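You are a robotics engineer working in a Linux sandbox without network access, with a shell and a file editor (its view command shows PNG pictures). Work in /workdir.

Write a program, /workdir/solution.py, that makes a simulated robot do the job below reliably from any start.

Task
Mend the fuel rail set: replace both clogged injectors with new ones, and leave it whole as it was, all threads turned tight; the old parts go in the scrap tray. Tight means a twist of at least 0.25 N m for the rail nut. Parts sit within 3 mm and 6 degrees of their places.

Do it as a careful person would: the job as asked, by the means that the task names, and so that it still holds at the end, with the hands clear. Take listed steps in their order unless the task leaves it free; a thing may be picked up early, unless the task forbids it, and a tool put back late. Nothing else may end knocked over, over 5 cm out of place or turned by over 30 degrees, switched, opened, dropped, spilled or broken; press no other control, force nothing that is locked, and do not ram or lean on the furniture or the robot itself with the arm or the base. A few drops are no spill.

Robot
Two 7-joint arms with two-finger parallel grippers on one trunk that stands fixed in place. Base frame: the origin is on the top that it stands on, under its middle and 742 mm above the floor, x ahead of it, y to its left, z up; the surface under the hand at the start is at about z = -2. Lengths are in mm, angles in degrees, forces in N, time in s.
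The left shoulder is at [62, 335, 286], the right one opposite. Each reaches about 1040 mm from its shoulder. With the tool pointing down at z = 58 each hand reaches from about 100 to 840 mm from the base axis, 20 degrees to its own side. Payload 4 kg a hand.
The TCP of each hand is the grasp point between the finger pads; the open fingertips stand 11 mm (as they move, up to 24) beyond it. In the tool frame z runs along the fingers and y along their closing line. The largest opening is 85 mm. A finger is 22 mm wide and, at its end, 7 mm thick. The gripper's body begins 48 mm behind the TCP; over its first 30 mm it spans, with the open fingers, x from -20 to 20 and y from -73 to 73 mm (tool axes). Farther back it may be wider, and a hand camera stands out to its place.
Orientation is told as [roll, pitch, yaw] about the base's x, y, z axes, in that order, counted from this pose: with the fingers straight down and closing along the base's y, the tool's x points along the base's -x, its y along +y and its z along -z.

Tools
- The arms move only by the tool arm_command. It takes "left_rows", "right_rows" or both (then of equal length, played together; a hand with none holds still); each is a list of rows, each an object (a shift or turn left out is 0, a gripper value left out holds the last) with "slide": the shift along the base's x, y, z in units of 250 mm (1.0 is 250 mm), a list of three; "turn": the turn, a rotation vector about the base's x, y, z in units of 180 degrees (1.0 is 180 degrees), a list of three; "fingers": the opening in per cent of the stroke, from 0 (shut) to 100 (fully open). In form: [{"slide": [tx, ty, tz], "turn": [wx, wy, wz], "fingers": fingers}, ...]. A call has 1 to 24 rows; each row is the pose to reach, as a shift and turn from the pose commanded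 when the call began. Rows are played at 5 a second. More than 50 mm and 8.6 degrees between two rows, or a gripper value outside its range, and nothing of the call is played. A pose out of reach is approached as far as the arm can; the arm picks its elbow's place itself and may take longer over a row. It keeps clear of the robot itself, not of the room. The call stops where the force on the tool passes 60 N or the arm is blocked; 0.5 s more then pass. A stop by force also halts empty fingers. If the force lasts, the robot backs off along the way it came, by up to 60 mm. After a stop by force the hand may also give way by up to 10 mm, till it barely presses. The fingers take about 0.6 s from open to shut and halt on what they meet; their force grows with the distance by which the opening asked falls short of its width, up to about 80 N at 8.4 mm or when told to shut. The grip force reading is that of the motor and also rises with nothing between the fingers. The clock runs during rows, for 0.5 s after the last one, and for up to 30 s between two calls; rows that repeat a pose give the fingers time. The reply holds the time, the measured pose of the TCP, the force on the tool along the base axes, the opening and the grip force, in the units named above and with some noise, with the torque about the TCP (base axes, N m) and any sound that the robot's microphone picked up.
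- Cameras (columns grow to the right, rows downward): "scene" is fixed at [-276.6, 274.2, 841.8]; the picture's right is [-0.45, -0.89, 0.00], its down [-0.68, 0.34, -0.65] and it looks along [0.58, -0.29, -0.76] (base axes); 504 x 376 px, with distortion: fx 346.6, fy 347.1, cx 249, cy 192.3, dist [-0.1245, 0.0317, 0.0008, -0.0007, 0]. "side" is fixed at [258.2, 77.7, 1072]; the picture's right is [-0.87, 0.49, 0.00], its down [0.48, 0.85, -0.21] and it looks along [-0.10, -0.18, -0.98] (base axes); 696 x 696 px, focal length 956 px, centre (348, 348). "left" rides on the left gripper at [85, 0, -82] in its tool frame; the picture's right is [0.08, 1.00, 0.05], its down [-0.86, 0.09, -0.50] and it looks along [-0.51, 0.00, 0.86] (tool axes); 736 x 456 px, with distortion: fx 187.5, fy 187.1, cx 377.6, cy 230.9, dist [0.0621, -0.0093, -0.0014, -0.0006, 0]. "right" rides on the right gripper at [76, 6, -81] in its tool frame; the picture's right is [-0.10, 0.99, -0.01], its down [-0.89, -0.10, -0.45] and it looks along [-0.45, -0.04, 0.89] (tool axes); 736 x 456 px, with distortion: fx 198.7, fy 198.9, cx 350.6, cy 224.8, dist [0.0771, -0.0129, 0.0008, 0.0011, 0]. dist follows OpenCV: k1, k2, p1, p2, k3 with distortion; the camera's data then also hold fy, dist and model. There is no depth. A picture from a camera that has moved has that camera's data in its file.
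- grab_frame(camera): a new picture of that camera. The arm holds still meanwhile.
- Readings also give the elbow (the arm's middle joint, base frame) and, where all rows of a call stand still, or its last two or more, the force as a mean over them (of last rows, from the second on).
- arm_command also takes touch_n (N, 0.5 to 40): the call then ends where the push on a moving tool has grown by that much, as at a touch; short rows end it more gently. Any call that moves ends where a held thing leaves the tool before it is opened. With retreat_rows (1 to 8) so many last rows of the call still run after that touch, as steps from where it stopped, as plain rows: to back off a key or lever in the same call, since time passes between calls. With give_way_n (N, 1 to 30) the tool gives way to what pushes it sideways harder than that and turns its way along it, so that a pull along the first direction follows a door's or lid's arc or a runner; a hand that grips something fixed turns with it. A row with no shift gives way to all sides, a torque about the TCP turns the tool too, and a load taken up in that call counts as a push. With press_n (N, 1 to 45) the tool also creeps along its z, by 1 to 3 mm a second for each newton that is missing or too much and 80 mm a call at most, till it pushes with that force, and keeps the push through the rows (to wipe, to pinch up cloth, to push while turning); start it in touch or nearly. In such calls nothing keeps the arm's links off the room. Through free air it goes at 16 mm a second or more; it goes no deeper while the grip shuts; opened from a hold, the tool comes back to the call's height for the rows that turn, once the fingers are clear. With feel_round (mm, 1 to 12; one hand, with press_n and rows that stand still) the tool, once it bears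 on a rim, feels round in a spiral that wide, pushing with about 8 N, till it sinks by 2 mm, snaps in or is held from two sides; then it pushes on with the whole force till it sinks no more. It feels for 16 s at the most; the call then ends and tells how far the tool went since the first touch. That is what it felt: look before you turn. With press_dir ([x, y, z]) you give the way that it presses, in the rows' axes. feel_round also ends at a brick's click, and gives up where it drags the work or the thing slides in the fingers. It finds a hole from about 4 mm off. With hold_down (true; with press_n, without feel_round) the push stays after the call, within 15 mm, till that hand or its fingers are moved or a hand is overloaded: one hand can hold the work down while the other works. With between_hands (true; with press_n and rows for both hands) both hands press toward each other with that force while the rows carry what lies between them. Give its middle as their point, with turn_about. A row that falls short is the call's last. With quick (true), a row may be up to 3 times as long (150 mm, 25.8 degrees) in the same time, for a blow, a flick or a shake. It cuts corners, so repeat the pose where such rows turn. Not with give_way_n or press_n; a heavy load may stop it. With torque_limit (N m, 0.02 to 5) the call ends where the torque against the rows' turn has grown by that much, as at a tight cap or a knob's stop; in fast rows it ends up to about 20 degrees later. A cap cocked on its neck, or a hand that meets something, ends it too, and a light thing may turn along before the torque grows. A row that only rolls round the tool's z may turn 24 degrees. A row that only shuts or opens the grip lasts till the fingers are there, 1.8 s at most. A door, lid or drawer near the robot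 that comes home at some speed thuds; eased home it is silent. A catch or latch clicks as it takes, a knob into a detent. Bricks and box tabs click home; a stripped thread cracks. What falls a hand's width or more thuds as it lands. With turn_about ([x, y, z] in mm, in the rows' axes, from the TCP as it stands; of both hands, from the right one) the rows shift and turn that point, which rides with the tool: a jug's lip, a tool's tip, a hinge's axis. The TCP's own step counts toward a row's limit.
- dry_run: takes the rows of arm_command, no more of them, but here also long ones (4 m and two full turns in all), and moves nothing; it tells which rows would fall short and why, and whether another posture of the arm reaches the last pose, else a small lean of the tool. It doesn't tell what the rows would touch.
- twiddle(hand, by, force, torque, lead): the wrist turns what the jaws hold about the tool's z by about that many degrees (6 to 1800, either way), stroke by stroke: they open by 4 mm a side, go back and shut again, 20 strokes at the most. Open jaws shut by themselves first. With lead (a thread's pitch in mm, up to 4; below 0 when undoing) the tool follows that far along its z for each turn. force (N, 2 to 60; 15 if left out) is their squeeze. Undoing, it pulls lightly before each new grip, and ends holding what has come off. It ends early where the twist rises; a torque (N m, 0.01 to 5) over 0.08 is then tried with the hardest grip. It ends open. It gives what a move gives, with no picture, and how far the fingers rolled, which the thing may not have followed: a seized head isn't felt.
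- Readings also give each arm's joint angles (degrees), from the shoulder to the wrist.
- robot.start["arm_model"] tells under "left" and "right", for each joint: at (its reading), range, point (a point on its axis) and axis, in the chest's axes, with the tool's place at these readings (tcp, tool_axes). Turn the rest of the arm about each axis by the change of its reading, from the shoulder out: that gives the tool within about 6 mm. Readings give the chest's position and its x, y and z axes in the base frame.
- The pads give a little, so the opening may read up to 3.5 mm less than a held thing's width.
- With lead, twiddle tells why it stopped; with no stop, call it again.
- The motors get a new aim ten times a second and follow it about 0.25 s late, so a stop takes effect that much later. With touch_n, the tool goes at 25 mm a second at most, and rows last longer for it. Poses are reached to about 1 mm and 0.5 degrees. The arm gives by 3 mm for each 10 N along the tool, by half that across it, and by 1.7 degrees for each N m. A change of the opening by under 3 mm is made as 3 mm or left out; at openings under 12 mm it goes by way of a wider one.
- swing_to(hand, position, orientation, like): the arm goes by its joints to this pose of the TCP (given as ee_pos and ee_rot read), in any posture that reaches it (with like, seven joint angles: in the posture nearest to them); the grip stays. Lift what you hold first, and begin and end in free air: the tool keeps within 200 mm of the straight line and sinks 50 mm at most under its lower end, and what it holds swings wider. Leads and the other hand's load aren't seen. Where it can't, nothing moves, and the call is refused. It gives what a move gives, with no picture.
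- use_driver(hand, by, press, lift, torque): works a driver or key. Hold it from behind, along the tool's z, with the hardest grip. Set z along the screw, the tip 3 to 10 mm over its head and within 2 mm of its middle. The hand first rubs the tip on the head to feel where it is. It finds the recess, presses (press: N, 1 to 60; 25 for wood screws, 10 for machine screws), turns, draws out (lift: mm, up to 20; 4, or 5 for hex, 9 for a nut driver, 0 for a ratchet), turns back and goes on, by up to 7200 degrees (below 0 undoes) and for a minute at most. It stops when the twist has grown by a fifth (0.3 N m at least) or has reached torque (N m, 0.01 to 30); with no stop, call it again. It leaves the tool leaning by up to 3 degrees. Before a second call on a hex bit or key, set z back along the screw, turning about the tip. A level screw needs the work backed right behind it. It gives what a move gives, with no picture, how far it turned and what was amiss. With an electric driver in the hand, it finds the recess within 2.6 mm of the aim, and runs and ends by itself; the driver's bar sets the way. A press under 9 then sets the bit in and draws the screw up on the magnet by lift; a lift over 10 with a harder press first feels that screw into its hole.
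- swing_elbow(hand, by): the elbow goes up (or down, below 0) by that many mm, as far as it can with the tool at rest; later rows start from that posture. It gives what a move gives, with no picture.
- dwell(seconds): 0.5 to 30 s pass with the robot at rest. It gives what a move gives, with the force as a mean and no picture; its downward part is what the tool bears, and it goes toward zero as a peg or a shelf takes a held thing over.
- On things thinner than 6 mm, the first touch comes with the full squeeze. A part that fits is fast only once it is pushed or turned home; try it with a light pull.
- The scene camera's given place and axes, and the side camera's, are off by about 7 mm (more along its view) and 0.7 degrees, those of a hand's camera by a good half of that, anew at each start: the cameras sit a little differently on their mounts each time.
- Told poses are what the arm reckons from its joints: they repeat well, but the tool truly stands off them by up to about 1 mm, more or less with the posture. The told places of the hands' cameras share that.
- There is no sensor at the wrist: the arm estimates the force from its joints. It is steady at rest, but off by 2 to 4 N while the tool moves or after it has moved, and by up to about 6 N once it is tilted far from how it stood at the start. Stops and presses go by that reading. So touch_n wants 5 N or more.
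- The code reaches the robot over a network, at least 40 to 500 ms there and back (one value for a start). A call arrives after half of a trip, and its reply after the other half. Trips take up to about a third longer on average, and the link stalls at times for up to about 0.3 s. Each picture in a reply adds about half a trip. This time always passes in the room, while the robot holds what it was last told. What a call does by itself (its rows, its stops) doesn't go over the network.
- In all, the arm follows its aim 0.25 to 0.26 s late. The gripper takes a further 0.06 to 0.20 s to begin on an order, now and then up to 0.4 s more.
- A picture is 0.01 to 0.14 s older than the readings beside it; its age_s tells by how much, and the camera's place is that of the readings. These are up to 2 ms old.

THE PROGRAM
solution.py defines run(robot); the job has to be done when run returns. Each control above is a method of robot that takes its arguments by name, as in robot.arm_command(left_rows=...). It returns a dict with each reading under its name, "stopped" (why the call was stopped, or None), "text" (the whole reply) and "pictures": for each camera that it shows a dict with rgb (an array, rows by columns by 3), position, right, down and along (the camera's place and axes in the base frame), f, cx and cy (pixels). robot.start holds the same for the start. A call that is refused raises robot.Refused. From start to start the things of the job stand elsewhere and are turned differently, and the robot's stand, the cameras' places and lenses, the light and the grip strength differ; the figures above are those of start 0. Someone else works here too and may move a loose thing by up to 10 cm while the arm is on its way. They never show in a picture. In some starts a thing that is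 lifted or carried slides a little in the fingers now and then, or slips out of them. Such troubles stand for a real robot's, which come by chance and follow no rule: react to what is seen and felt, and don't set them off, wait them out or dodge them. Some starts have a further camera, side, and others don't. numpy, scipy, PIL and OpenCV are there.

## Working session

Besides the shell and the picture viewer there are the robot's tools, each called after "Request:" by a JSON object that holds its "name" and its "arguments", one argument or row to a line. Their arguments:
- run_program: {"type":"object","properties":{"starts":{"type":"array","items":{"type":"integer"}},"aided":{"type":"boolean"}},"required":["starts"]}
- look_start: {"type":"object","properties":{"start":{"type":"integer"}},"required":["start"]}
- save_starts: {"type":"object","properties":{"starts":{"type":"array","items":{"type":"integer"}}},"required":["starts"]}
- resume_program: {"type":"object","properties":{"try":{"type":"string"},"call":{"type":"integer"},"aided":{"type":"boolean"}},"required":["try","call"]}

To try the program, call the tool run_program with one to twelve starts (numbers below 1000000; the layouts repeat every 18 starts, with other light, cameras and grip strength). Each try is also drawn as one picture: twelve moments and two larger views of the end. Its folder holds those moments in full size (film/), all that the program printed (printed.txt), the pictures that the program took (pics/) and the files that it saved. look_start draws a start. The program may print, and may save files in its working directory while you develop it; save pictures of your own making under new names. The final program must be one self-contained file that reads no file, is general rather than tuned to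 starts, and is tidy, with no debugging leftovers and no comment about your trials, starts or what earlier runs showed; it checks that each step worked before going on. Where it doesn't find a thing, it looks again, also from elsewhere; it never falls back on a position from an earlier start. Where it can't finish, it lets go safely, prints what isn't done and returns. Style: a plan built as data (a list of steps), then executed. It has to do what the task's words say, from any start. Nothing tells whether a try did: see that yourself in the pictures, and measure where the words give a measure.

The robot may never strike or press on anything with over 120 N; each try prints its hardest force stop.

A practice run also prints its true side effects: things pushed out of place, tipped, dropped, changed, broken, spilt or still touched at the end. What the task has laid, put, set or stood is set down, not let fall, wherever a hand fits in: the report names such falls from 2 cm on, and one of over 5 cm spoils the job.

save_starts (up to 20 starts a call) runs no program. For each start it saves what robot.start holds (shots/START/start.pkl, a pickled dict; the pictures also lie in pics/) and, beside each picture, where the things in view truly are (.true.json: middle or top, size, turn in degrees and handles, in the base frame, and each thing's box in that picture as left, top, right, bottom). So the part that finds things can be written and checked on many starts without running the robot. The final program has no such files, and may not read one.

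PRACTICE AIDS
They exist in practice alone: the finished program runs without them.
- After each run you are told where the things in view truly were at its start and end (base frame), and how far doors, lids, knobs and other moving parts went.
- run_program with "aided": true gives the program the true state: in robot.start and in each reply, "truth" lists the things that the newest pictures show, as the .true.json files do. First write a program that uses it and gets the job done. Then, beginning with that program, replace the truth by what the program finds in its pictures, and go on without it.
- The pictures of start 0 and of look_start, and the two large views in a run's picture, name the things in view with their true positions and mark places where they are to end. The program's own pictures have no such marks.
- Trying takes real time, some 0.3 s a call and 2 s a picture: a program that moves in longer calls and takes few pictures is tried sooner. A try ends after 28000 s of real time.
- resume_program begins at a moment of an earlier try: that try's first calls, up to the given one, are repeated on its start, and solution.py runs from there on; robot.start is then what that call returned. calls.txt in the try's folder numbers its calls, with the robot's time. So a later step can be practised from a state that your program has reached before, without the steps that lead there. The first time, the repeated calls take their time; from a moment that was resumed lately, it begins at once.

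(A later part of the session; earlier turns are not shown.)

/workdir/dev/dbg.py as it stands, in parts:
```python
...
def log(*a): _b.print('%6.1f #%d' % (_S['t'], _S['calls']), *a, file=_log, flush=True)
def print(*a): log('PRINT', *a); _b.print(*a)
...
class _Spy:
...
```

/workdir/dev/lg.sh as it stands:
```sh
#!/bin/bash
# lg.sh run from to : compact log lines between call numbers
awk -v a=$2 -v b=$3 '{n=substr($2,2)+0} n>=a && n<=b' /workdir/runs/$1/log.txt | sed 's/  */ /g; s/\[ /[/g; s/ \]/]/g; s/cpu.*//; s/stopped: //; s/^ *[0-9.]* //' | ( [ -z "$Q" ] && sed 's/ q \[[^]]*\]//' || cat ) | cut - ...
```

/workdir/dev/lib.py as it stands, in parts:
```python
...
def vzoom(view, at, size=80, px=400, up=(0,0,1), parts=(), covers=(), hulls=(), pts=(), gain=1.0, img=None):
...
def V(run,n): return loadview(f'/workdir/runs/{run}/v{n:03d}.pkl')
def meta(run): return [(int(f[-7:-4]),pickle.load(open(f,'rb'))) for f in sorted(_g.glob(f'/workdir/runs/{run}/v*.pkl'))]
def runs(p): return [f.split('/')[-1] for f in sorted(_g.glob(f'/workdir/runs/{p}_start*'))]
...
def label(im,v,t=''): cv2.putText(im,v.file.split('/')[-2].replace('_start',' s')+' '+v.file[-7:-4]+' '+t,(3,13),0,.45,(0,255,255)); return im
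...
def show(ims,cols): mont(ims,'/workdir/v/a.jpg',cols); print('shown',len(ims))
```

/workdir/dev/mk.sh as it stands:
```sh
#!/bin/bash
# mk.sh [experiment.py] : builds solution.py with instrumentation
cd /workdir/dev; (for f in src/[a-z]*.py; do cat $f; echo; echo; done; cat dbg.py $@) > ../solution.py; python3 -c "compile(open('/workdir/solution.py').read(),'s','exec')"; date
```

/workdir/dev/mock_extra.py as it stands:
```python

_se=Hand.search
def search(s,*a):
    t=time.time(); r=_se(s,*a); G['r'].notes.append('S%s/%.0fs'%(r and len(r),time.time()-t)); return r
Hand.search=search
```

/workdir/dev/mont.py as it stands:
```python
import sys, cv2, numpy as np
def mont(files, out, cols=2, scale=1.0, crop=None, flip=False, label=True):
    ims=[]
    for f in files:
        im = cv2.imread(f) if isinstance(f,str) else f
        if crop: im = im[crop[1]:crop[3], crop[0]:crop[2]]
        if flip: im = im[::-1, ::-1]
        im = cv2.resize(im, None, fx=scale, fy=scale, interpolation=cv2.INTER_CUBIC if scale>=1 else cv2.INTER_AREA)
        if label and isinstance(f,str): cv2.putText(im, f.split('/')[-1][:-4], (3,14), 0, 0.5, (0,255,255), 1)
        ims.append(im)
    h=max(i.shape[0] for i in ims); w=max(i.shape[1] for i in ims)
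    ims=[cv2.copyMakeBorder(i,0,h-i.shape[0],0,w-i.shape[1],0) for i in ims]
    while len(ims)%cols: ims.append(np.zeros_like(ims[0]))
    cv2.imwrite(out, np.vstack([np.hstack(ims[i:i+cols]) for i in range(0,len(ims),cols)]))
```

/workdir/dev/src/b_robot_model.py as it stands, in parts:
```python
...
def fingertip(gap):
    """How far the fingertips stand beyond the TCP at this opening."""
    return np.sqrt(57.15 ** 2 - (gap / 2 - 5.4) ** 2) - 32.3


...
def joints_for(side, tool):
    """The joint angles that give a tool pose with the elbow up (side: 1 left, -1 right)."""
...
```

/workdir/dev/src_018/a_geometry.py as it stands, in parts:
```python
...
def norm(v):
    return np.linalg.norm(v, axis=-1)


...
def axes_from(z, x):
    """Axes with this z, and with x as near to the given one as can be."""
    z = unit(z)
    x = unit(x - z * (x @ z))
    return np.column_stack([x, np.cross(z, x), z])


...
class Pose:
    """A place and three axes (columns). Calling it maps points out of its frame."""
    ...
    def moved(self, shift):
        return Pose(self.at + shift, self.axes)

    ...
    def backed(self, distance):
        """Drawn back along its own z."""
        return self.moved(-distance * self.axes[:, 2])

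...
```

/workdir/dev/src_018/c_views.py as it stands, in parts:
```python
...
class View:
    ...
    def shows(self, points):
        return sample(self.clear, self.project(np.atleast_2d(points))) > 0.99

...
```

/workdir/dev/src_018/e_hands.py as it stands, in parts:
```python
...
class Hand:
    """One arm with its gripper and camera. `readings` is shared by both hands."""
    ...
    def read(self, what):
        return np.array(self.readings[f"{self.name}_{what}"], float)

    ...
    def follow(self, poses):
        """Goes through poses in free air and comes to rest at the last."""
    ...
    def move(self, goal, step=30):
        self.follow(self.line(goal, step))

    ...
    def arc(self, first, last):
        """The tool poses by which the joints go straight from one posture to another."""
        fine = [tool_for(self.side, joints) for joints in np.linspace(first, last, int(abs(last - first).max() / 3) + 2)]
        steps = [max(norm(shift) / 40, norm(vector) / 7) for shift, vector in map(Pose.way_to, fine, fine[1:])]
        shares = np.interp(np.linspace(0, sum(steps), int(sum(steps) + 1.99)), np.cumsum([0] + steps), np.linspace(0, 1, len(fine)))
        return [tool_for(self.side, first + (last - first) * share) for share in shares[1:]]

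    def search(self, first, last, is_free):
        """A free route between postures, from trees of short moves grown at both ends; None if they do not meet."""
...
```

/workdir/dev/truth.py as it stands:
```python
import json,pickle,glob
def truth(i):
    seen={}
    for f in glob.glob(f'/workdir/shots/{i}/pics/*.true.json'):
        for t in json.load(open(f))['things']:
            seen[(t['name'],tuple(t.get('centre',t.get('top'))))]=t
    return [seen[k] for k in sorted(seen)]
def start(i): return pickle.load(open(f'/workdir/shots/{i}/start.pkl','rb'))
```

View /workdir/v/a.jpg

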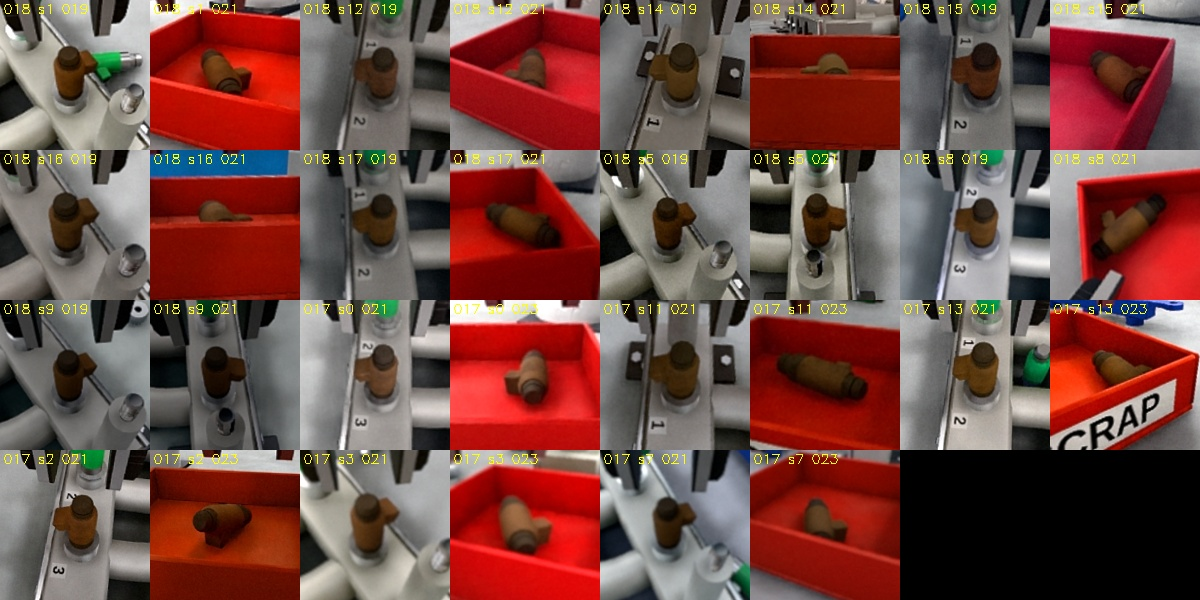

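```bash
cd /workdir/dev; for r in 018_start5; do n=$(grep -m1 "does not come off" ../runs/$r/log.txt | awk '{print substr($2,2)}'); W=230 ./lg.sh $r $((n-2)) $((n+5)); done; cat mock.py; cat mall.sh
```

```text
#198 R shift<feel<close_on [283.9 193.5 113.2] [0. 0. -119.6] g 23.5 F [1 -1 1]
#199 R set_gap<close_on<scrap_injector [283.5 193.5 113.1] [0.1 0. -119.4] g 12.5 F [1 -2 1]
#200 R shift<pull_off<scrap_injector [283.6 193.6 113.2] [0.1 -0.5 -119.5] g 12.5 F [8 15 -29]
#200 PRINT Trouble in the step 'scrap the first clogged injector': the injector does not come off.
#201 R set_gap<recover<run [283.6 193.7 113.3] [0.1 -0.5 -119.5] g 18.8 F [0 -2 0]
#202 R shift<recover<run [283.6 193.5 168.3] [-0.1 0.1 -119.5] g 18.8 F [0 -1 0]
#202 STEP scrap the first clogged injector
#204 R follow<travel<travel [283.2 193.6 148.1] [0.1 -0.5 -105.1] g 18.8 F [0 -1 2]
#205 R set_gap<travel<travel [283.2 193.6 148.2] [0.1 -0.5 -105.1] g 24.0 F [0 -1 2]
"""kinematic dry run of the plan: planner + python errors only"""
import glob,sys,time
for _f in sorted(glob.glob('/workdir/dev/src/[a-y]*.py')): exec(compile(open(_f).read(),_f,'exec'))
from truth import truth,start
np.set_printoptions(precision=1,suppress=True,linewidth=200)
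G=dict(v=False)
def caller(n=2): return sys._getframe(n)
def local(name):
    f=sys._getframe(1)
    while f and name not in f.f_locals: f=f.f_back
    return f and f.f_locals[name]
class R:
    class Refused(Exception): pass
    def __init__(s,i):
        s.start=start(i%18); s.r={k:v for k,v in s.start.items() if k!='pictures'}; s.t=0; s.notes=[]
        s.p={n:Pose(np.array(s.r[n+'_ee_pos']),Rotation.from_euler('xyz',s.r[n+'_ee_rot'],degrees=True).as_matrix()@DOWN) for n in ('left','right')}
    def put(s,n,p):
        sd=1 if n=='left' else -1; s.p[n]=p
        s.r.update({n+'_ee_pos':p.at,n+'_ee_rot':Rotation.from_matrix(p.axes@DOWN).as_euler('xyz',degrees=True),n+'_joint angles':joints_for(sd,p),n+'_elbow':elbow_for(sd,p),'stopped':None,'text':'heard: snap'}); return dict(s.r)
    def arm_command(s,**k):
        for n in ('left','right'):
            if n+'_rows' in k:
                rows=k[n+'_rows']; assert 1<=len(rows)<=24,len(rows); s.t+=len(rows)/5+.8; p0=last=s.p[n]
                for r in rows:
                    p=p0.moved(np.multiply(r.get('slide',ORIGIN),250)).turned(np.multiply(r.get('turn',ORIGIN),180)); a,b=last.way_to(p); last=p
                    assert norm(a)<=50 and (norm(b)<=8.6 or norm(b)<=24 and norm(np.cross(b,p.axes[:,2]))<.5),(a,b)
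                    if 'fingers' in r: s.r[n+'_finger_gap']=r['fingers']*.85 or local('width'); s.t+=.6
                return s.put(n,p)
    def dry_run(s,**k): return dict(text='every row is in reach')
    def swing_to(s,hand,position,orientation,like):
        s.t+=10; s.notes.append('SWING(%s)'%local('title')); return s.put(hand,Pose(np.array(position),Rotation.from_euler('xyz',orientation,degrees=True).as_matrix()@DOWN))
    def swing_elbow(s,**k): s.notes.append('ELBOW'); return dict(s.r)
    def twiddle(s,**k): s.t+=12; return dict(s.r,stopped='torque asked')
class FV:
    def __init__(s,h): s.camera=h.pose@h.mount
    def without(s,p): return s
    def seen_from(s,p): return s
Hand.view=lambda s,p:FV(s); Hand.look=lambda s:FV(s); true_camera_shift=lambda v:ORIGIN
def feel(s,v,*a,**k):
    c=caller().f_code.co_name; L=caller().f_locals
    d={'park':18,'lower_home':L.get('above'),'take_off_nut':0,'unscrew':0}.get(c)
    s.shift(v if d is None else unit(v)*d,3); return d is not None
Hand.feel=feel; Hand.push=property(lambda s:G.get('push',0)); Hand.is_held_down=lambda s:caller().f_code.co_name not in('take_off_nut','unscrew')
_shift=Hand.shift
def shift(s,v,*a,**k):
    c=caller().f_code.co_name
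    if c=='press': G['push']=30*(v[2]<0); s.snapped=True; return False
    return _shift(s,v,*a,**k)
Hand.shift=shift
_roll=Hand.roll
def roll(s,*a,**k): _roll(s,*a,**k); return 'torque_limit' in k and caller().f_code.co_name=='tighten_nut' and local('_')>1900
Hand.roll=roll
for c in (Nut,Rail,Injector): c.find=lambda s,*a:upright(s.home.at if s.mounted and s.home else s.pose.at).moved(-8*Z*(local('title').startswith('screw'))) if isinstance(s,Nut) else s.pose; c.refit=lambda s,*a:s.pose
Thing.fit_in_hand=lambda s,v,g:g; align=lambda v,sh,sp,*a:(sh(np.zeros(len(sp))),(np.zeros(len(sp)),np.ones(3)))[1]; injector_overlap=lambda *a:float(caller().f_code.co_name=='look_at_seat')
def binit(s,views):
    i=G['i']; rng=np.random.default_rng(i); T=truth(i%18); g=lambda n:[t for t in T if t['name']==n]
    r=g('fuel rail')[0]; s.scale=sc=r['size'][0]/339; s.frame=upright([*r['centre'][:2],r['centre'][2]-123*sc],r['yaw']); z=s.table
    s.rail=Rail(s.spot(0,RAIL_HEIGHT),sc); s.nuts=[Nut(s.spot(x,NUT_HEIGHT),sc) for x in STUDS]; s.studs=[n.pose.at for n in s.nuts]; s.seated=[Injector(s.spot(x,SEAT_HEIGHT),sc) for x in SEATS]
    l=min(g('leaflet'),key=lambda t:t['centre'][0]); s.leaflet=(upright([*l['centre'][:2],z],l['yaw'])@upright(-l['size'][1]/2*Y))(LEAFLET*(l['size'][0]/2+35,1,1))
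    s.clogged_seats=sorted(int(np.argmin([norm(x.middle()-t['centre']) for x in s.seated])) for t in g('clogged injector'))
    if len(s.clogged_seats)<2 or i>=18: s.clogged_seats=sorted(rng.choice(4,2,False))
    t=g('scrap tray')[0]; s.tray=upright([*t['centre'][:2],z],t['yaw']); s.tray_size=np.array(t['size'])/(2,2,1); s.holder=s.spot(-rng.uniform(250,290),0)
    def lying(c):
        A=turn(Z*rng.uniform(0,360))@turn(Y*90)@turn(Z*rng.choice((10,170))); return Pose(np.array([*c[:2],z+9.9*sc])-A[:,2]*32*sc,A)
    s.spares=[]; s.things=[s.rail,*s.nuts,*s.seated]
    for t in [t for t in g('port injector') if t['centre'][2]<55]:
        S=Solid(s.parts([])+STAND_PARTS)
        while True:
            c=t['centre'] if i<18 else s.frame((rng.uniform(-375,86),rng.uniform(-176,164),0))
            P=max([lying(c) for _ in range(12 if i<18 else 1)],key=lambda P:min(3,S.clearance(np.vstack(P.place(INJECTOR,sc)))))
            if i<18 or S.clearance(np.vstack(P.place(INJECTOR,sc)))>2: break
        if i<18 and t['tilt']<20: P=upright([*t['centre'][:2],z],t['yaw'])
        s.spares.append(Injector(P,sc,False)); s.things.append(s.spares[-1])
    s.chart=Chart((60,700),(-480,480),z,5); s.bare=(abs(s.frame.local(s.chart.points)[...,:2])<(520,380)).all(2)
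Bench.__init__=binit
_ch=cheapest
def cheapest(options,room_of,*a):
    b=_ch(options,room_of,*a); c=[o[0] for o in options if o[1] is b][0]; f=caller(); f=f.f_back if f.f_code.co_name=='choose' else f
    G['log'].append('%s %s c%.1f r%.0f %s'%(f.f_code.co_name,b[0].name[0] if isinstance(b[0],Hand) else '',c,room_of(b),b[-1].hold if isinstance(b[-1],Grasp) else ''))
    if G['v']: print('     ',G['log'][-1],(b[1][0] if isinstance(b[0],Hand) else b[0]).at,round(angle_between((b[1][0] if isinstance(b[0],Hand) else b[0]).axes[:,2],-Z)))
    if isinstance(b[-1],Grasp) and b[-1].hold!='top' and f.f_locals.get('keep'): G['r'].notes.append('%s:%s r%.0f'%(b[0].name[0],b[-1].hold,room_of(b)))
    return b
exec(open('/workdir/dev/mock_extra.py').read())
if __name__=='__main__':
    G['v']=len(sys.argv)==2
    for i in map(int,sys.argv[1:]):
        r=R(i); G.update(i=i,log=[],r=r); t=time.time(); print(i,end=' ',flush=True); run(r); print('      sim %.0f cpu %.0f'%(r.t,time.time()-t),*r.notes,flush=True)
a=${1:-0}; n=${2:-18}; export OMP_NUM_THREADS=1 OPENBLAS_NUM_THREADS=1
(python3 mock.py $(seq $a $((a+n/2-1))) > /tmp/m1 2>&1 &  python3 mock.py $(seq $((a+n/2)) $((a+n-1))) > /tmp/m2 2>&1; wait); cat /tmp/m1 /tmp/m2 | grep -v "^Trouble\|^Not done" | sed -z 's/The fuel rail set is mended.\n */ok /g' | cut -c1-200
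```

```bash
cd /workdir/dev; grep -m3 -A2 "pull_off<unscrew" ../runs/018_start16/log.txt | cut -c1-170; cat > e20.py <<'E'
def run(robot):
    robot=_Spy(robot); readings=dict(robot.start)
    H={}
    for n in ('left','right'):
        h=Hand.__new__(Hand); h.robot,h.name,h.readings=robot,n,readings; h.side=1 if n=='left' else -1; h.aim=h.pose; h.held=None; h.snapped=False; H[n]=h
    a=min(H.values(),key=lambda h:h.gap); b=[h for h in H.values() if h is not a][0]
    a.move(a.aim.moved(200*Z))
    A=Pose(np.array([330.,30*a.side,420]),axes_from(np.array([.3,-a.side,-.15]),Z)); B=Pose(np.array([330.,-30*a.side,350]),axes_from(np.array([.3,a.side,-.05]),Z))
    a.follow(a.arc(joints_for(a.side,a.aim),joints_for(a.side,A))); 
    B0=B.backed(120); b.follow(b.arc(joints_for(b.side,b.aim),joints_for(b.side,B0))); b.move(B)
    p=robot.grab_frame(camera=b.name)['pictures'][b.name]; cv2.imwrite('under.png',np.asarray(p['rgb'])[...,::-1])
E
./mk.sh e20.py
```

```text
 183.9 #84    L shift<pull_off<unscrew [293.5 251.7 194.9] [  0.    0.2 -68.9] g 26.4 F [-2  0 -1] q [ 94  34 111 131 -35  67 -76]
 185.0 #85    L follow<move<travel [293.3 252.6 210.1] [  0.    0.3 -68.9] g 26.4 F [ 0  0 -1] q [ 96  34 114 129 -33  70 -77]
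 187.1 #86    L raise_elbow<travel<travel [293.2 251.9 210. ] [  0.1   0.2 -69. ] g 26.4 F [-2  1 -2] q [ 116   11  111  129  -12   56 -109] left hand out of reach, appro
--
 311.2 #154    R shift<pull_off<unscrew [239.6 -78.2 195. ] [ 0.3 -0.1  4.5] g 26.4 F [-1  0 -3] q [ -5  39 -90 119  42  68  80]
 312.3 #155    R follow<move<travel [240.1 -78.6 209.5] [ 0.3 -0.1  4.5] g 26.4 F [-1  1 -2] q [ -6  38 -92 117  41  70  82]
 314.6 #156    R raise_elbow<travel<travel [239.6 -78.3 209.7] [ 0.2 -0.1  4.5] g 26.0 F [ 1  1 -1] q [ 10  13 -52 117  12  55 116] right hand out of reach, approached as
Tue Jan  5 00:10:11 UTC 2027
```

```bash
cd /workdir/dev; sed -i 's/    a.move(a.aim.moved(200\*Z))/    a.move(a.aim.moved(200*Z))\n    for _ in range(3): readings.update(robot.swing_elbow(hand=a.name,by=400))\n    a.aim=a.pose/' e20.py; ./mk.sh e20.py
```

```text
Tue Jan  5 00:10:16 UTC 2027
```

Request:
{"name": "resume_program", "arguments": {
  "try": "018_start16",
  "call": 84,
  "aided": true
}}

```text
start 16: the program crashed; ended at 207 s after 8 calls; force stops 0; side effects: inj nut is still touched; picture: runs/019_start16/film.png
truly, at the start (base frame, mm): fuel rail middle [267.0, 88.0, 126.0], turned -99.0 degrees; port injector middle [140.0, 115.0, 6.0], turned -77.0 degrees; port injector middle [267.0, 126.0, 78.0], turned -99.0 degrees; port injector middle [243.0, 343.0, 9.0], turned -169.0 degrees; port injector middle [243.0, -25.0, 78.0], turned -99.0 degrees; rail nut middle [293.0, 253.0, 144.0], turned -99.0 degrees; rail nut middle [240.0, -78.0, 144.0], turned -99.0 degrees; clogged injector middle [279.0, 202.0, 78.0], turned -99.0 degrees; clogged injector middle [255.0, 51.0, 78.0], turned -99.0 degrees; scrap tray inside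 top [214.0, -214.0, 1.0], turned 77.0 degrees; leaflet middle [557.0, -7.0, 129.0], turned -95.0 degrees; scrap tray middle [214.0, -214.0, 15.0], turned -103.0 degrees
truly, at the end (base frame, mm): fuel rail middle [267.0, 88.0, 126.0], turned -99.0 degrees; port injector middle [140.0, 115.0, 6.0], turned -77.0 degrees; port injector middle [267.0, 126.0, 78.0], turned -99.0 degrees; port injector middle [243.0, 343.0, 9.0], turned -169.0 degrees; port injector middle [243.0, -25.0, 78.0], turned -99.0 degrees; rail nut middle [337.0, 13.0, 417.0], turned 86.0 degrees; rail nut middle [240.0, -78.0, 144.0], turned -99.0 degrees; clogged injector middle [279.0, 202.0, 78.0], turned -99.0 degrees; clogged injector middle [255.0, 51.0, 78.0], turned -99.0 degrees; scrap tray inside top [214.0, -214.0, 1.0], turned 77.0 degrees; scrap tray middle [214.0, -214.0, 15.0], turned -103.0 degrees; leaflet middle [557.0, -7.0, 129.0], turned -95.0 degrees
Traceback (most recent call last):
  File "solution.py", line 2012, in run
    B0=B.backed(120); b.follow(b.arc(joints_for(b.side,b.aim),joints_for(b.side,B0))); b.move(B)
                      ~~~~~~~~^^^^^^^^^^^^^^^^^^^^^^^^^^^^^^^^^^^^^^^^^^^^^^^^^^^^^^^
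  File "solution.py", line 713, in follow
    if self.command(self.rows(poses[first:first + 24])):
       ~~~~~~~~~~~~^^^^^^^^^^^^^^^^^^^^^^^^^^^^^^^^^^^^
  File "solution.py", line 699, in command
    self.note(self.robot.arm_command(**{f"{self.name}_rows": rows}, **options), aim)
    ~~~~~~~~~^^^^^^^^^^^^^^^^^^^^^^^^^^^^^^^^^^^^^^^^^^^^^^^^^^^^^^^^^^^^^^^^^^^^^^^
  File "solution.py", line 693, in note
    raise Trouble(f"the {self.name} arm cannot reach its place")
<run_path>.Trouble: the right arm cannot reach its place
```

```bash
cd /workdir/dev; cut -c1-200 ../runs/019_start16/log.txt; tail -3 ../runs/019_start16/calls.txt | cut -c1-100; cat > e20.py <<'E'
def run(robot):
    for c in ('right','scene'):
        p=robot.grab_frame(camera=c)['pictures'][c]; cv2.imwrite(c+'.png',np.asarray(p['rgb'])[...,::-1])
E
./mk.sh e20.py
```

```text
 186.1 #1    L follow<move<run [293.4 252.3 395.1] [  0.    0.3 -68.8] g 26.4 F [-1  0 -1] q [105  31 133 100 -22 102 -83]
 188.1 #2    L run [293.7 252.2 395. ] [  0.1   0.3 -68.9] g 26.4 F [-1  1 -1] q [ 142   15  144  100   -9   93 -109] left hand out of reach, approached as far as the arm can: row 1
 189.5 #3    L run [293.8 252.1 395. ] [  0.2   0.3 -68.9] g 26.4 F [-1  0 -2] q [ 158   12  153  100   -5   92 -115] left hand out of reach, approached as far as the arm can: row 1
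 190.4 #4    L run [293.6 252.2 395. ] [  0.2   0.3 -68.9] g 26.4 F [-1  0 -2] q [ 158   12  153  100   -5   92 -115] left hand out of reach, approached as far as the arm can: row 1
 195.8 #5    L follow<run [237.1  25.8 396.1] [ 62.6  19.6 160.3] g 26.4 F [ 3 -5  3] q [140   8 144 130 -66  89  58]
 198.6 #6    L follow<run [329.7  30.6 419.6] [ -0.6  81.5 106.6] g 26.4 F [ 4 -1  4] q [140   5 148 144 -93  80 139]
 205.9 #7    R follow<run [ 290.1 -158.1  343.5] [ -59.9   76.2 -161.3] g 85.2 F [-1  0  2] q [-76  28 -51 145 -63  69 144]
 206.9 #8    R follow<run [ 291.  -157.7  344.1] [ -58.1   76.3 -159.5] g 85.2 F [-1  0  2] q [-83  34 -63 145 -62  61 140] right hand out of reach, approached as far as the arm can: row 1 (row 1: joi
90 198.6 s arm_command
91 205.9 s arm_command
92 206.9 s arm_command
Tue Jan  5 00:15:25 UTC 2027
```

Request:
{"name": "resume_program", "arguments": {
  "try": "019_start16",
  "call": 92,
  "aided": true
}}

```text
start 16: the program ran to its end; ended at 207 s after 2 calls; force stops 0; side effects: inj nut is still touched; picture: runs/020_start16/film.png
truly, at the start (base frame, mm): fuel rail middle [267.0, 88.0, 126.0], turned -99.0 degrees; port injector middle [140.0, 115.0, 6.0], turned -77.0 degrees; port injector middle [267.0, 126.0, 78.0], turned -99.0 degrees; port injector middle [243.0, 343.0, 9.0], turned -169.0 degrees; port injector middle [243.0, -25.0, 78.0], turned -99.0 degrees; rail nut middle [293.0, 253.0, 144.0], turned -99.0 degrees; rail nut middle [240.0, -78.0, 144.0], turned -99.0 degrees; clogged injector middle [279.0, 202.0, 78.0], turned -99.0 degrees; clogged injector middle [255.0, 51.0, 78.0], turned -99.0 degrees; scrap tray inside top [214.0, -214.0, 1.0], turned 77.0 degrees;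 leaflet middle [557.0, -7.0, 129.0], turned -95.0 degrees; scrap tray middle [214.0, -214.0, 15.0], turned -103.0 degrees
truly, at the end (base frame, mm): fuel rail middle [267.0, 88.0, 126.0], turned -99.0 degrees; port injector middle [140.0, 115.0, 6.0], turned -77.0 degrees; port injector middle [267.0, 126.0, 78.0], turned -99.0 degrees; port injector middle [243.0, 343.0, 9.0], turned -169.0 degrees; port injector middle [243.0, -25.0, 78.0], turned -99.0 degrees; rail nut middle [337.0, 14.0, 417.0], turned 62.0 degrees; rail nut middle [240.0, -78.0, 144.0], turned -99.0 degrees; clogged injector middle [279.0, 202.0, 78.0], turned -99.0 degrees; clogged injector middle [255.0, 51.0, 78.0], turned -99.0 degrees; scrap tray inside top [214.0, -214.0, 1.0], turned 77.0 degrees; scrap tray middle [214.0, -214.0, 15.0], turned -103.0 degrees; leaflet middle [557.0, -7.0, 129.0], turned -95.0 degrees
```

```bash
cd /workdir; python3 -c "
import cv2
im=cv2.imread('runs/020_start16/right.png'); print(im.shape); cv2.imwrite('v/a.jpg',cv2.resize(im,None,fx=1.6,fy=1.6,interpolation=cv2.INTER_CUBIC))"
```

```text
(456, 736, 3)
```

View /workdir/v/a.jpg

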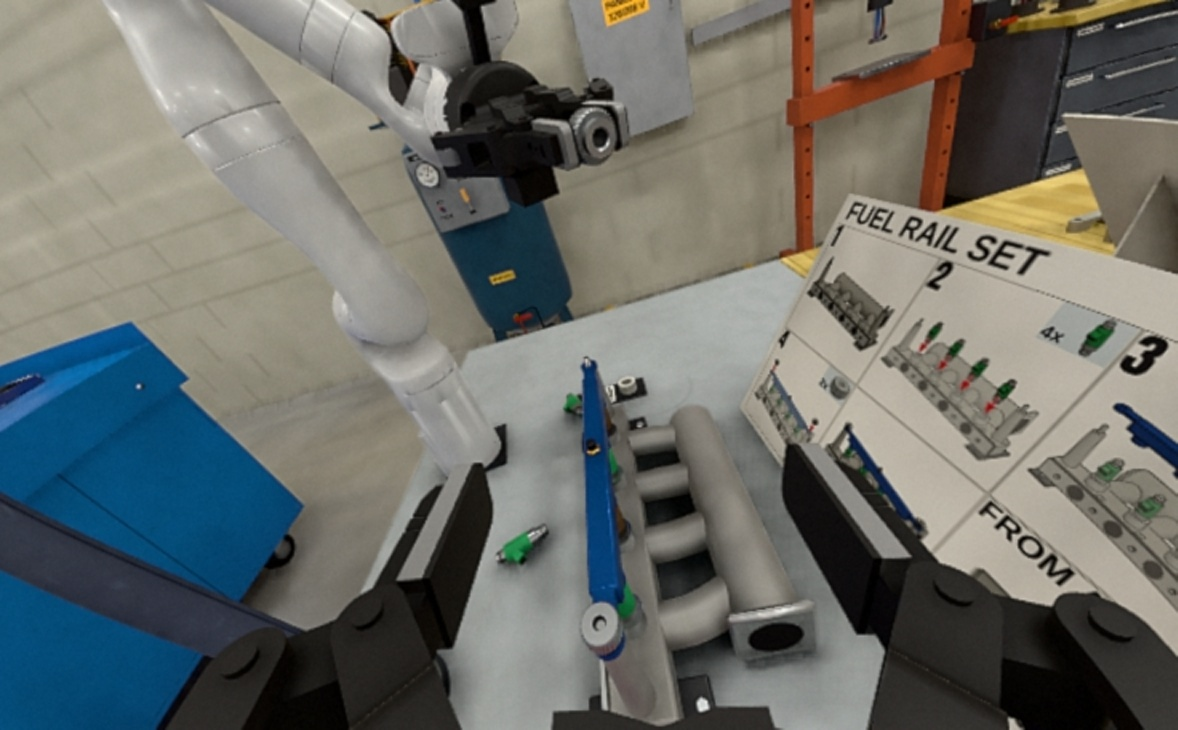

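```bash
cd /workdir; python3 -c "
import cv2,numpy as np
im=cv2.imread('runs/020_start16/right.png'); f=lambda a:cv2.resize(a,None,fx=9,fy=9,interpolation=cv2.INTER_CUBIC); cv2.imwrite('v/a.jpg',np.hstack([f(im[55:115,340:400]),f(im[365:425,348:408])]))"
```

```text
(no output)
```

View /workdir/v/a.jpg

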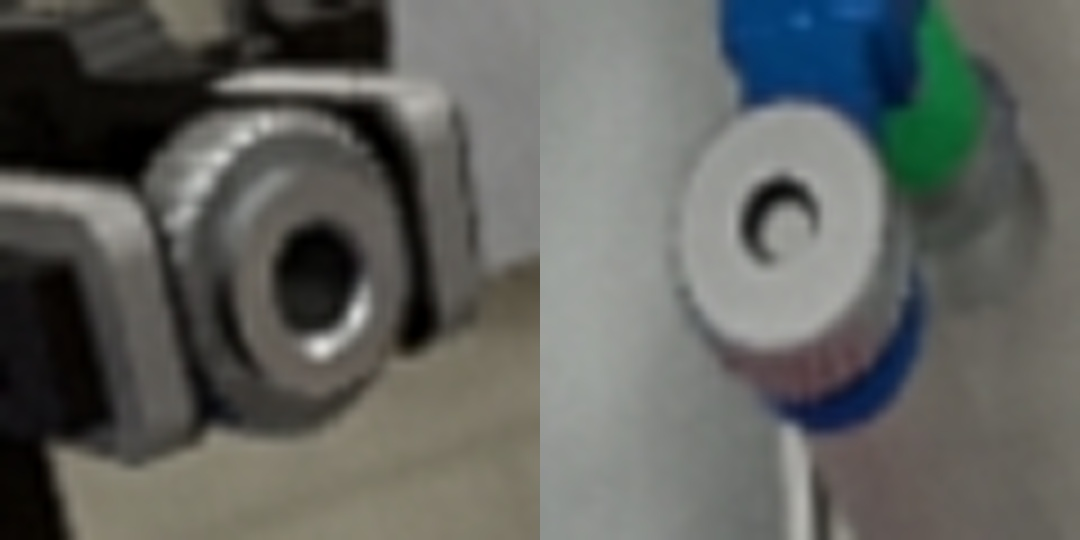

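```bash
cd /workdir/dev; cat > t1.py <<'E'
from lib import *
ims=[]
for r in ('017_start2','018_start10'):
    seen=set()
    for n,d in meta(r):
        for t in d['truth'] or []:
            if 'nut' in t['name'] and t['centre'][2]<20:
                v=V(r,n); c=np.array(t['centre']); k=tuple(c)
                if norm(v.camera.at-c)<240 and v.shows(c)[0] and sum(k==s[0] for s in seen)<2:
                    seen.add((k,n)); ims.append(label(vzoom(v,c,50,240,gain=1.3),v,'%d'%t['tilt'])); print(r,n,t)
show(ims,4)
E
python3 t1.py
```

```text
Traceback (most recent call last):
  File "/workdir/dev/t1.py", line 11, in <module>
    show(ims,4)
    ~~~~^^^^^^^
  File "/workdir/dev/lib.py", line 71, in show
    def show(ims,cols): mont(ims,'/workdir/v/a.jpg',cols); print('shown',len(ims))
                        ~~~~^^^^^^^^^^^^^^^^^^^^^^^^^^^^^
  File "/workdir/dev/mont.py", line 11, in mont
    h=max(i.shape[0] for i in ims); w=max(i.shape[1] for i in ims)
ValueError: max() iterable argument is empty
```

View /workdir/v/a.jpg

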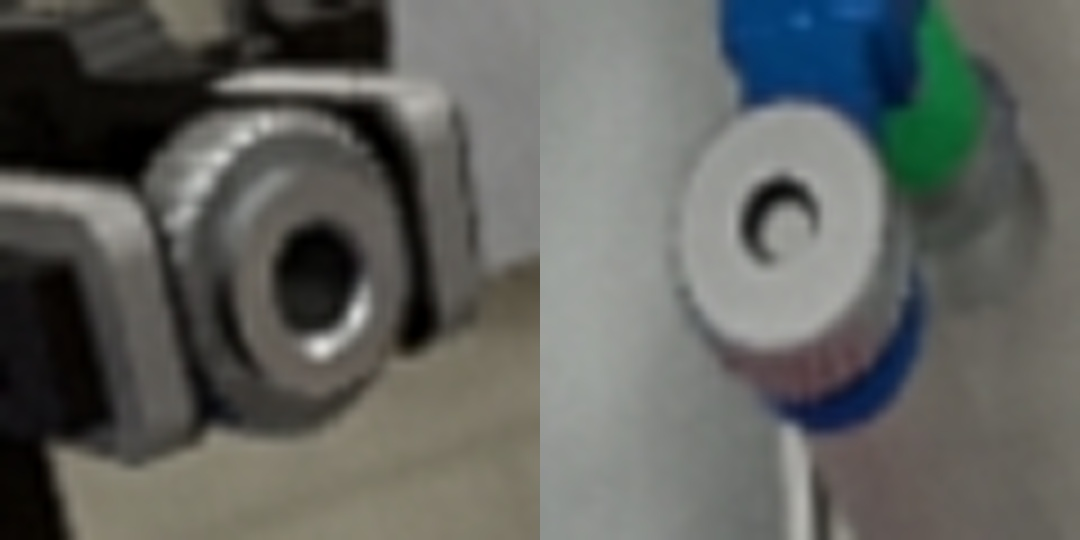

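```bash
cd /workdir/dev; cat > t1.py <<'E'
from lib import *
ims=[]
for r in ('017_start2','018_start10'):
    seen=[]
    for n,d in meta(r):
        for t in d['truth'] or []:
            if 'nut' in t['name'] and t['centre'][2]<100:
                v=V(r,n); c=np.array(t['centre']); k=tuple(c)
                if seen.count(k)<2 and n>12:
                    seen.append(k); ims.append(label(vzoom(v,c,60,240,gain=1.3),v,'%d'%t['tilt'])); print(r,n,t,norm(v.camera.at-c).round(),v.shows(c))
show(ims,4)
E
python3 t1.py
```

```text
017_start2 14 {'name': 'rail nut', 'centre': [402.0, -4.0, 3.0], 'size': [23.0, 23.0, 14.0], 'yaw': -99.0, 'tilt': 0, 'foot_top_z': [-4.0, 10.0]} 344.0 [ True]
017_start2 15 {'name': 'rail nut', 'centre': [402.0, -4.0, 3.0], 'size': [23.0, 23.0, 14.0], 'yaw': -99.0, 'tilt': 0, 'foot_top_z': [-4.0, 10.0]} 271.0 [ True]
017_start2 19 {'name': 'rail nut', 'centre': [147.0, 151.0, 3.0], 'size': [23.0, 23.0, 14.0], 'yaw': 180.0, 'tilt': 0, 'foot_top_z': [-4.0, 10.0]} 249.0 [ True]
017_start2 20 {'name': 'rail nut', 'centre': [147.0, 151.0, 3.0], 'size': [23.0, 23.0, 14.0], 'yaw': 180.0, 'tilt': 0, 'foot_top_z': [-4.0, 10.0]} 273.0 [ True]
018_start10 13 {'name': 'rail nut', 'centre': [470.0, 275.0, 7.0], 'size': [23.0, 23.0, 14.0], 'yaw': -174.0, 'tilt': 0, 'foot_top_z': [0.0, 14.0]} 562.0 [False]
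018_start10 14 {'name': 'rail nut', 'centre': [470.0, 275.0, 7.0], 'size': [23.0, 23.0, 14.0], 'yaw': -174.0, 'tilt': 0, 'foot_top_z': [0.0, 14.0]} 616.0 [False]
shown 6
```

View /workdir/v/a.jpg

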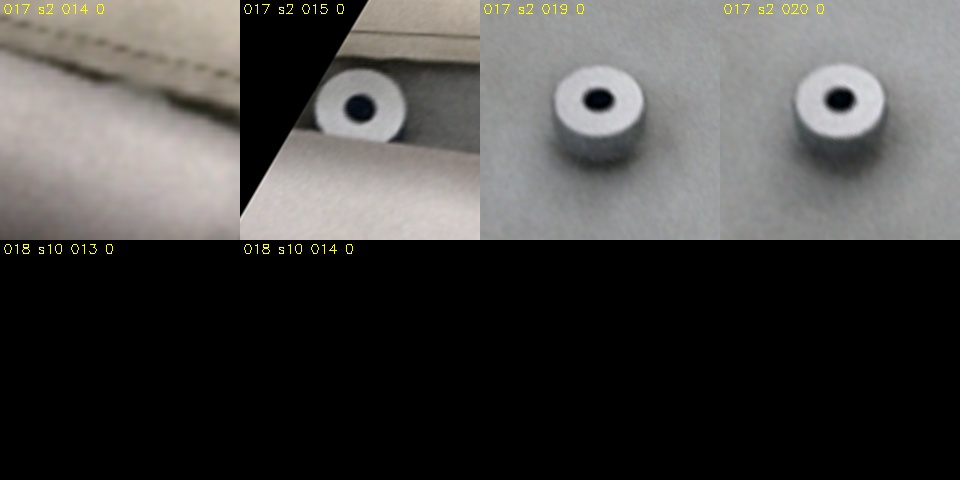

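```bash
cd /workdir/dev; ls ../runs/018_start10/ ../runs/018_start10/film | head -50 | tr '\n' ' '; python3 - <<'E'
from lib import *
for n,d in meta('018_start10'):
    if n>11: print(n,d['hand'],d['call'],[(t['centre'],t['tilt']) for t in d['truth'] if 'nut' in t['name']])
E
grep "SEE nut\|PRINT" ../runs/017_start2/log.txt | tail -8 | cut -c1-170
```

```text
../runs/018_start10/: calls.txt film film.png log.txt pics printed.txt solution.py v001.pkl v002.pkl v003.pkl v004.pkl v005.pkl v006.pkl v007.pkl v008.pkl v009.pkl v010.pkl v011.pkl v012.pkl v013.pkl v014.pkl v015.pkl  ../runs/018_start10/film: 00_0s.png 01_20s.png 02_45s.png 03_73s.png 04_93s.png 05_116s.png 06_138s.png 07_169s.png 08_202s.png 09_240s.png 10_284s.png 11_331s.png 12 left 94 [([469.0, 274.0, 23.0], 0), ([245.0, -238.0, 129.0], 0)]
13 right 104 [([470.0, 275.0, 7.0], 0), ([245.0, -238.0, 129.0], 0)]
14 right 107 [([470.0, 275.0, 7.0], 0), ([245.0, -238.0, 129.0], 0)]
15 right 110 [([470.0, 275.0, 7.0], 0), ([245.0, -238.0, 129.0], 0)]
 571.0 #334 PRINT Trouble in the step 'fit the second new injector': the injector is not fast in its seat.
 676.1 #427 SEE nut find NONE cpu 0.1
 676.1 #427 PRINT Trouble in the step 'screw the first rail nut tight': the nut is not where it was.
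 691.6 #437 SEE nut find NONE cpu 0.1
 691.6 #437 PRINT Trouble in the step 'screw the first rail nut tight': the nut is not where it was.
 700.2 #445 SEE nut find NONE cpu 0.1
 700.2 #445 PRINT Trouble in the step 'screw the first rail nut tight': the nut is not where it was.
 702.7 #447 PRINT Not done: screw the first rail nut tight; screw the second rail nut tight; bring the hands clear.
```

```bash
cd /workdir/dev; cat > t1.py <<'E'
from lib import *
import re
for r in runs('018'):
    M=meta(r); T=M[0][1]['truth']
    N=[np.array(t['centre']) for t in T if t['name']=='rail nut']; s=norm((N[1]-N[0])[:2])/316
    rail=[t for t in T if t['name']=='fuel rail'][0]
    feet=[t['foot_top_z'][0] for n,d in M[12:] for t in d['truth'] if t['name'] in('rail nut','fuel rail') and t['foot_top_z'][0]<14]
    L=open(f'/workdir/runs/{r}/log.txt').read().split('\n'); felt=[]
    for a,b in zip(L,L[1:]):
        if 'feel<park' in a and 'set_gap' in b:
            z=float(re.search(r'\[([^\]]*)\]',a).group(1).split()[2]); z2=float(re.search(r'\[([^\]]*)\]',b).group(1).split()[2]); g=float(re.search(r' g ([\d.]+)',a).group(1))
            felt.append('%s %.1f/%.1f'%(a.split()[2],z-fingertip(24.6*s)-2.5*s,z2-z))
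    print(r,'s %.3f'%s,'bench s %.3f'%M[-1][1]['bench'][1],'by rail %.1f'%(rail['centre'][2]-123*s),'foot',min(feet) if feet else None,'survey %.1f'%M[8][1]['bench'][0][0][2],'studs %.1f'%M[-1][1]['bench'][0][0][2],'felt',felt[:2])
E
python3 t1.py
```

```text
018_start1 s 0.949 bench s 0.948 by rail -9.7 foot -10.0 survey -11.6 studs -11.3 felt ['R -9.2/-0.1', 'R -8.1/0.1']
018_start10 s 0.928 bench s 0.919 by rail -1.1 foot 0.0 survey -0.6 studs -0.6 felt ['L 0.4/-0.1']
018_start12 s 0.944 bench s 0.942 by rail -6.2 foot -5.0 survey -4.4 studs -6.3 felt ['L -4.6/0.0', 'R -4.3/-0.1']
018_start14 s 1.032 bench s 1.032 by rail -5.9 foot -6.0 survey -6.6 studs -7.4 felt ['L -5.8/-0.1', 'R -4.4/-0.1']
018_start15 s 1.038 bench s 1.038 by rail -3.7 foot -3.0 survey -7.0 studs -4.6 felt ['L -3.9/-0.1', 'R -3.7/0.0']
018_start16 s 1.061 bench s 1.061 by rail -4.5 foot -4.0 survey -0.8 studs -4.7 felt ['L -2.7/-0.1', 'R -3.7/-0.1']
018_start17 s 0.948 bench s 0.946 by rail -5.7 foot -5.0 survey -4.4 studs -5.5 felt ['L -2.9/-0.1', 'L -3.8/0.0']
018_start4 s 0.928 bench s 0.936 by rail -2.1 foot -1.0 survey -6.1 studs -6.1 felt ['R -1.2/-0.1']
018_start5 s 0.927 bench s 0.929 by rail -4.0 foot -4.0 survey -4.2 studs -4.9 felt ['L -2.3/-0.1', 'R -2.7/0.0']
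018_start6 s 1.008 bench s 1.007 by rail -7.9 foot -7.0 survey -9.6 studs -9.6 felt ['L -7.2/-0.1']
018_start8 s 0.930 bench s 0.933 by rail -5.4 foot -6.0 survey -5.8 studs -8.2 felt ['L -6.0/-0.1', 'R -6.2/-0.1']
018_start9 s 0.940 bench s 0.939 by rail -7.7 foot -7.0 survey -9.3 studs -9.5 felt ['L -6.9/-0.1', 'R -7.2/-0.1']
```

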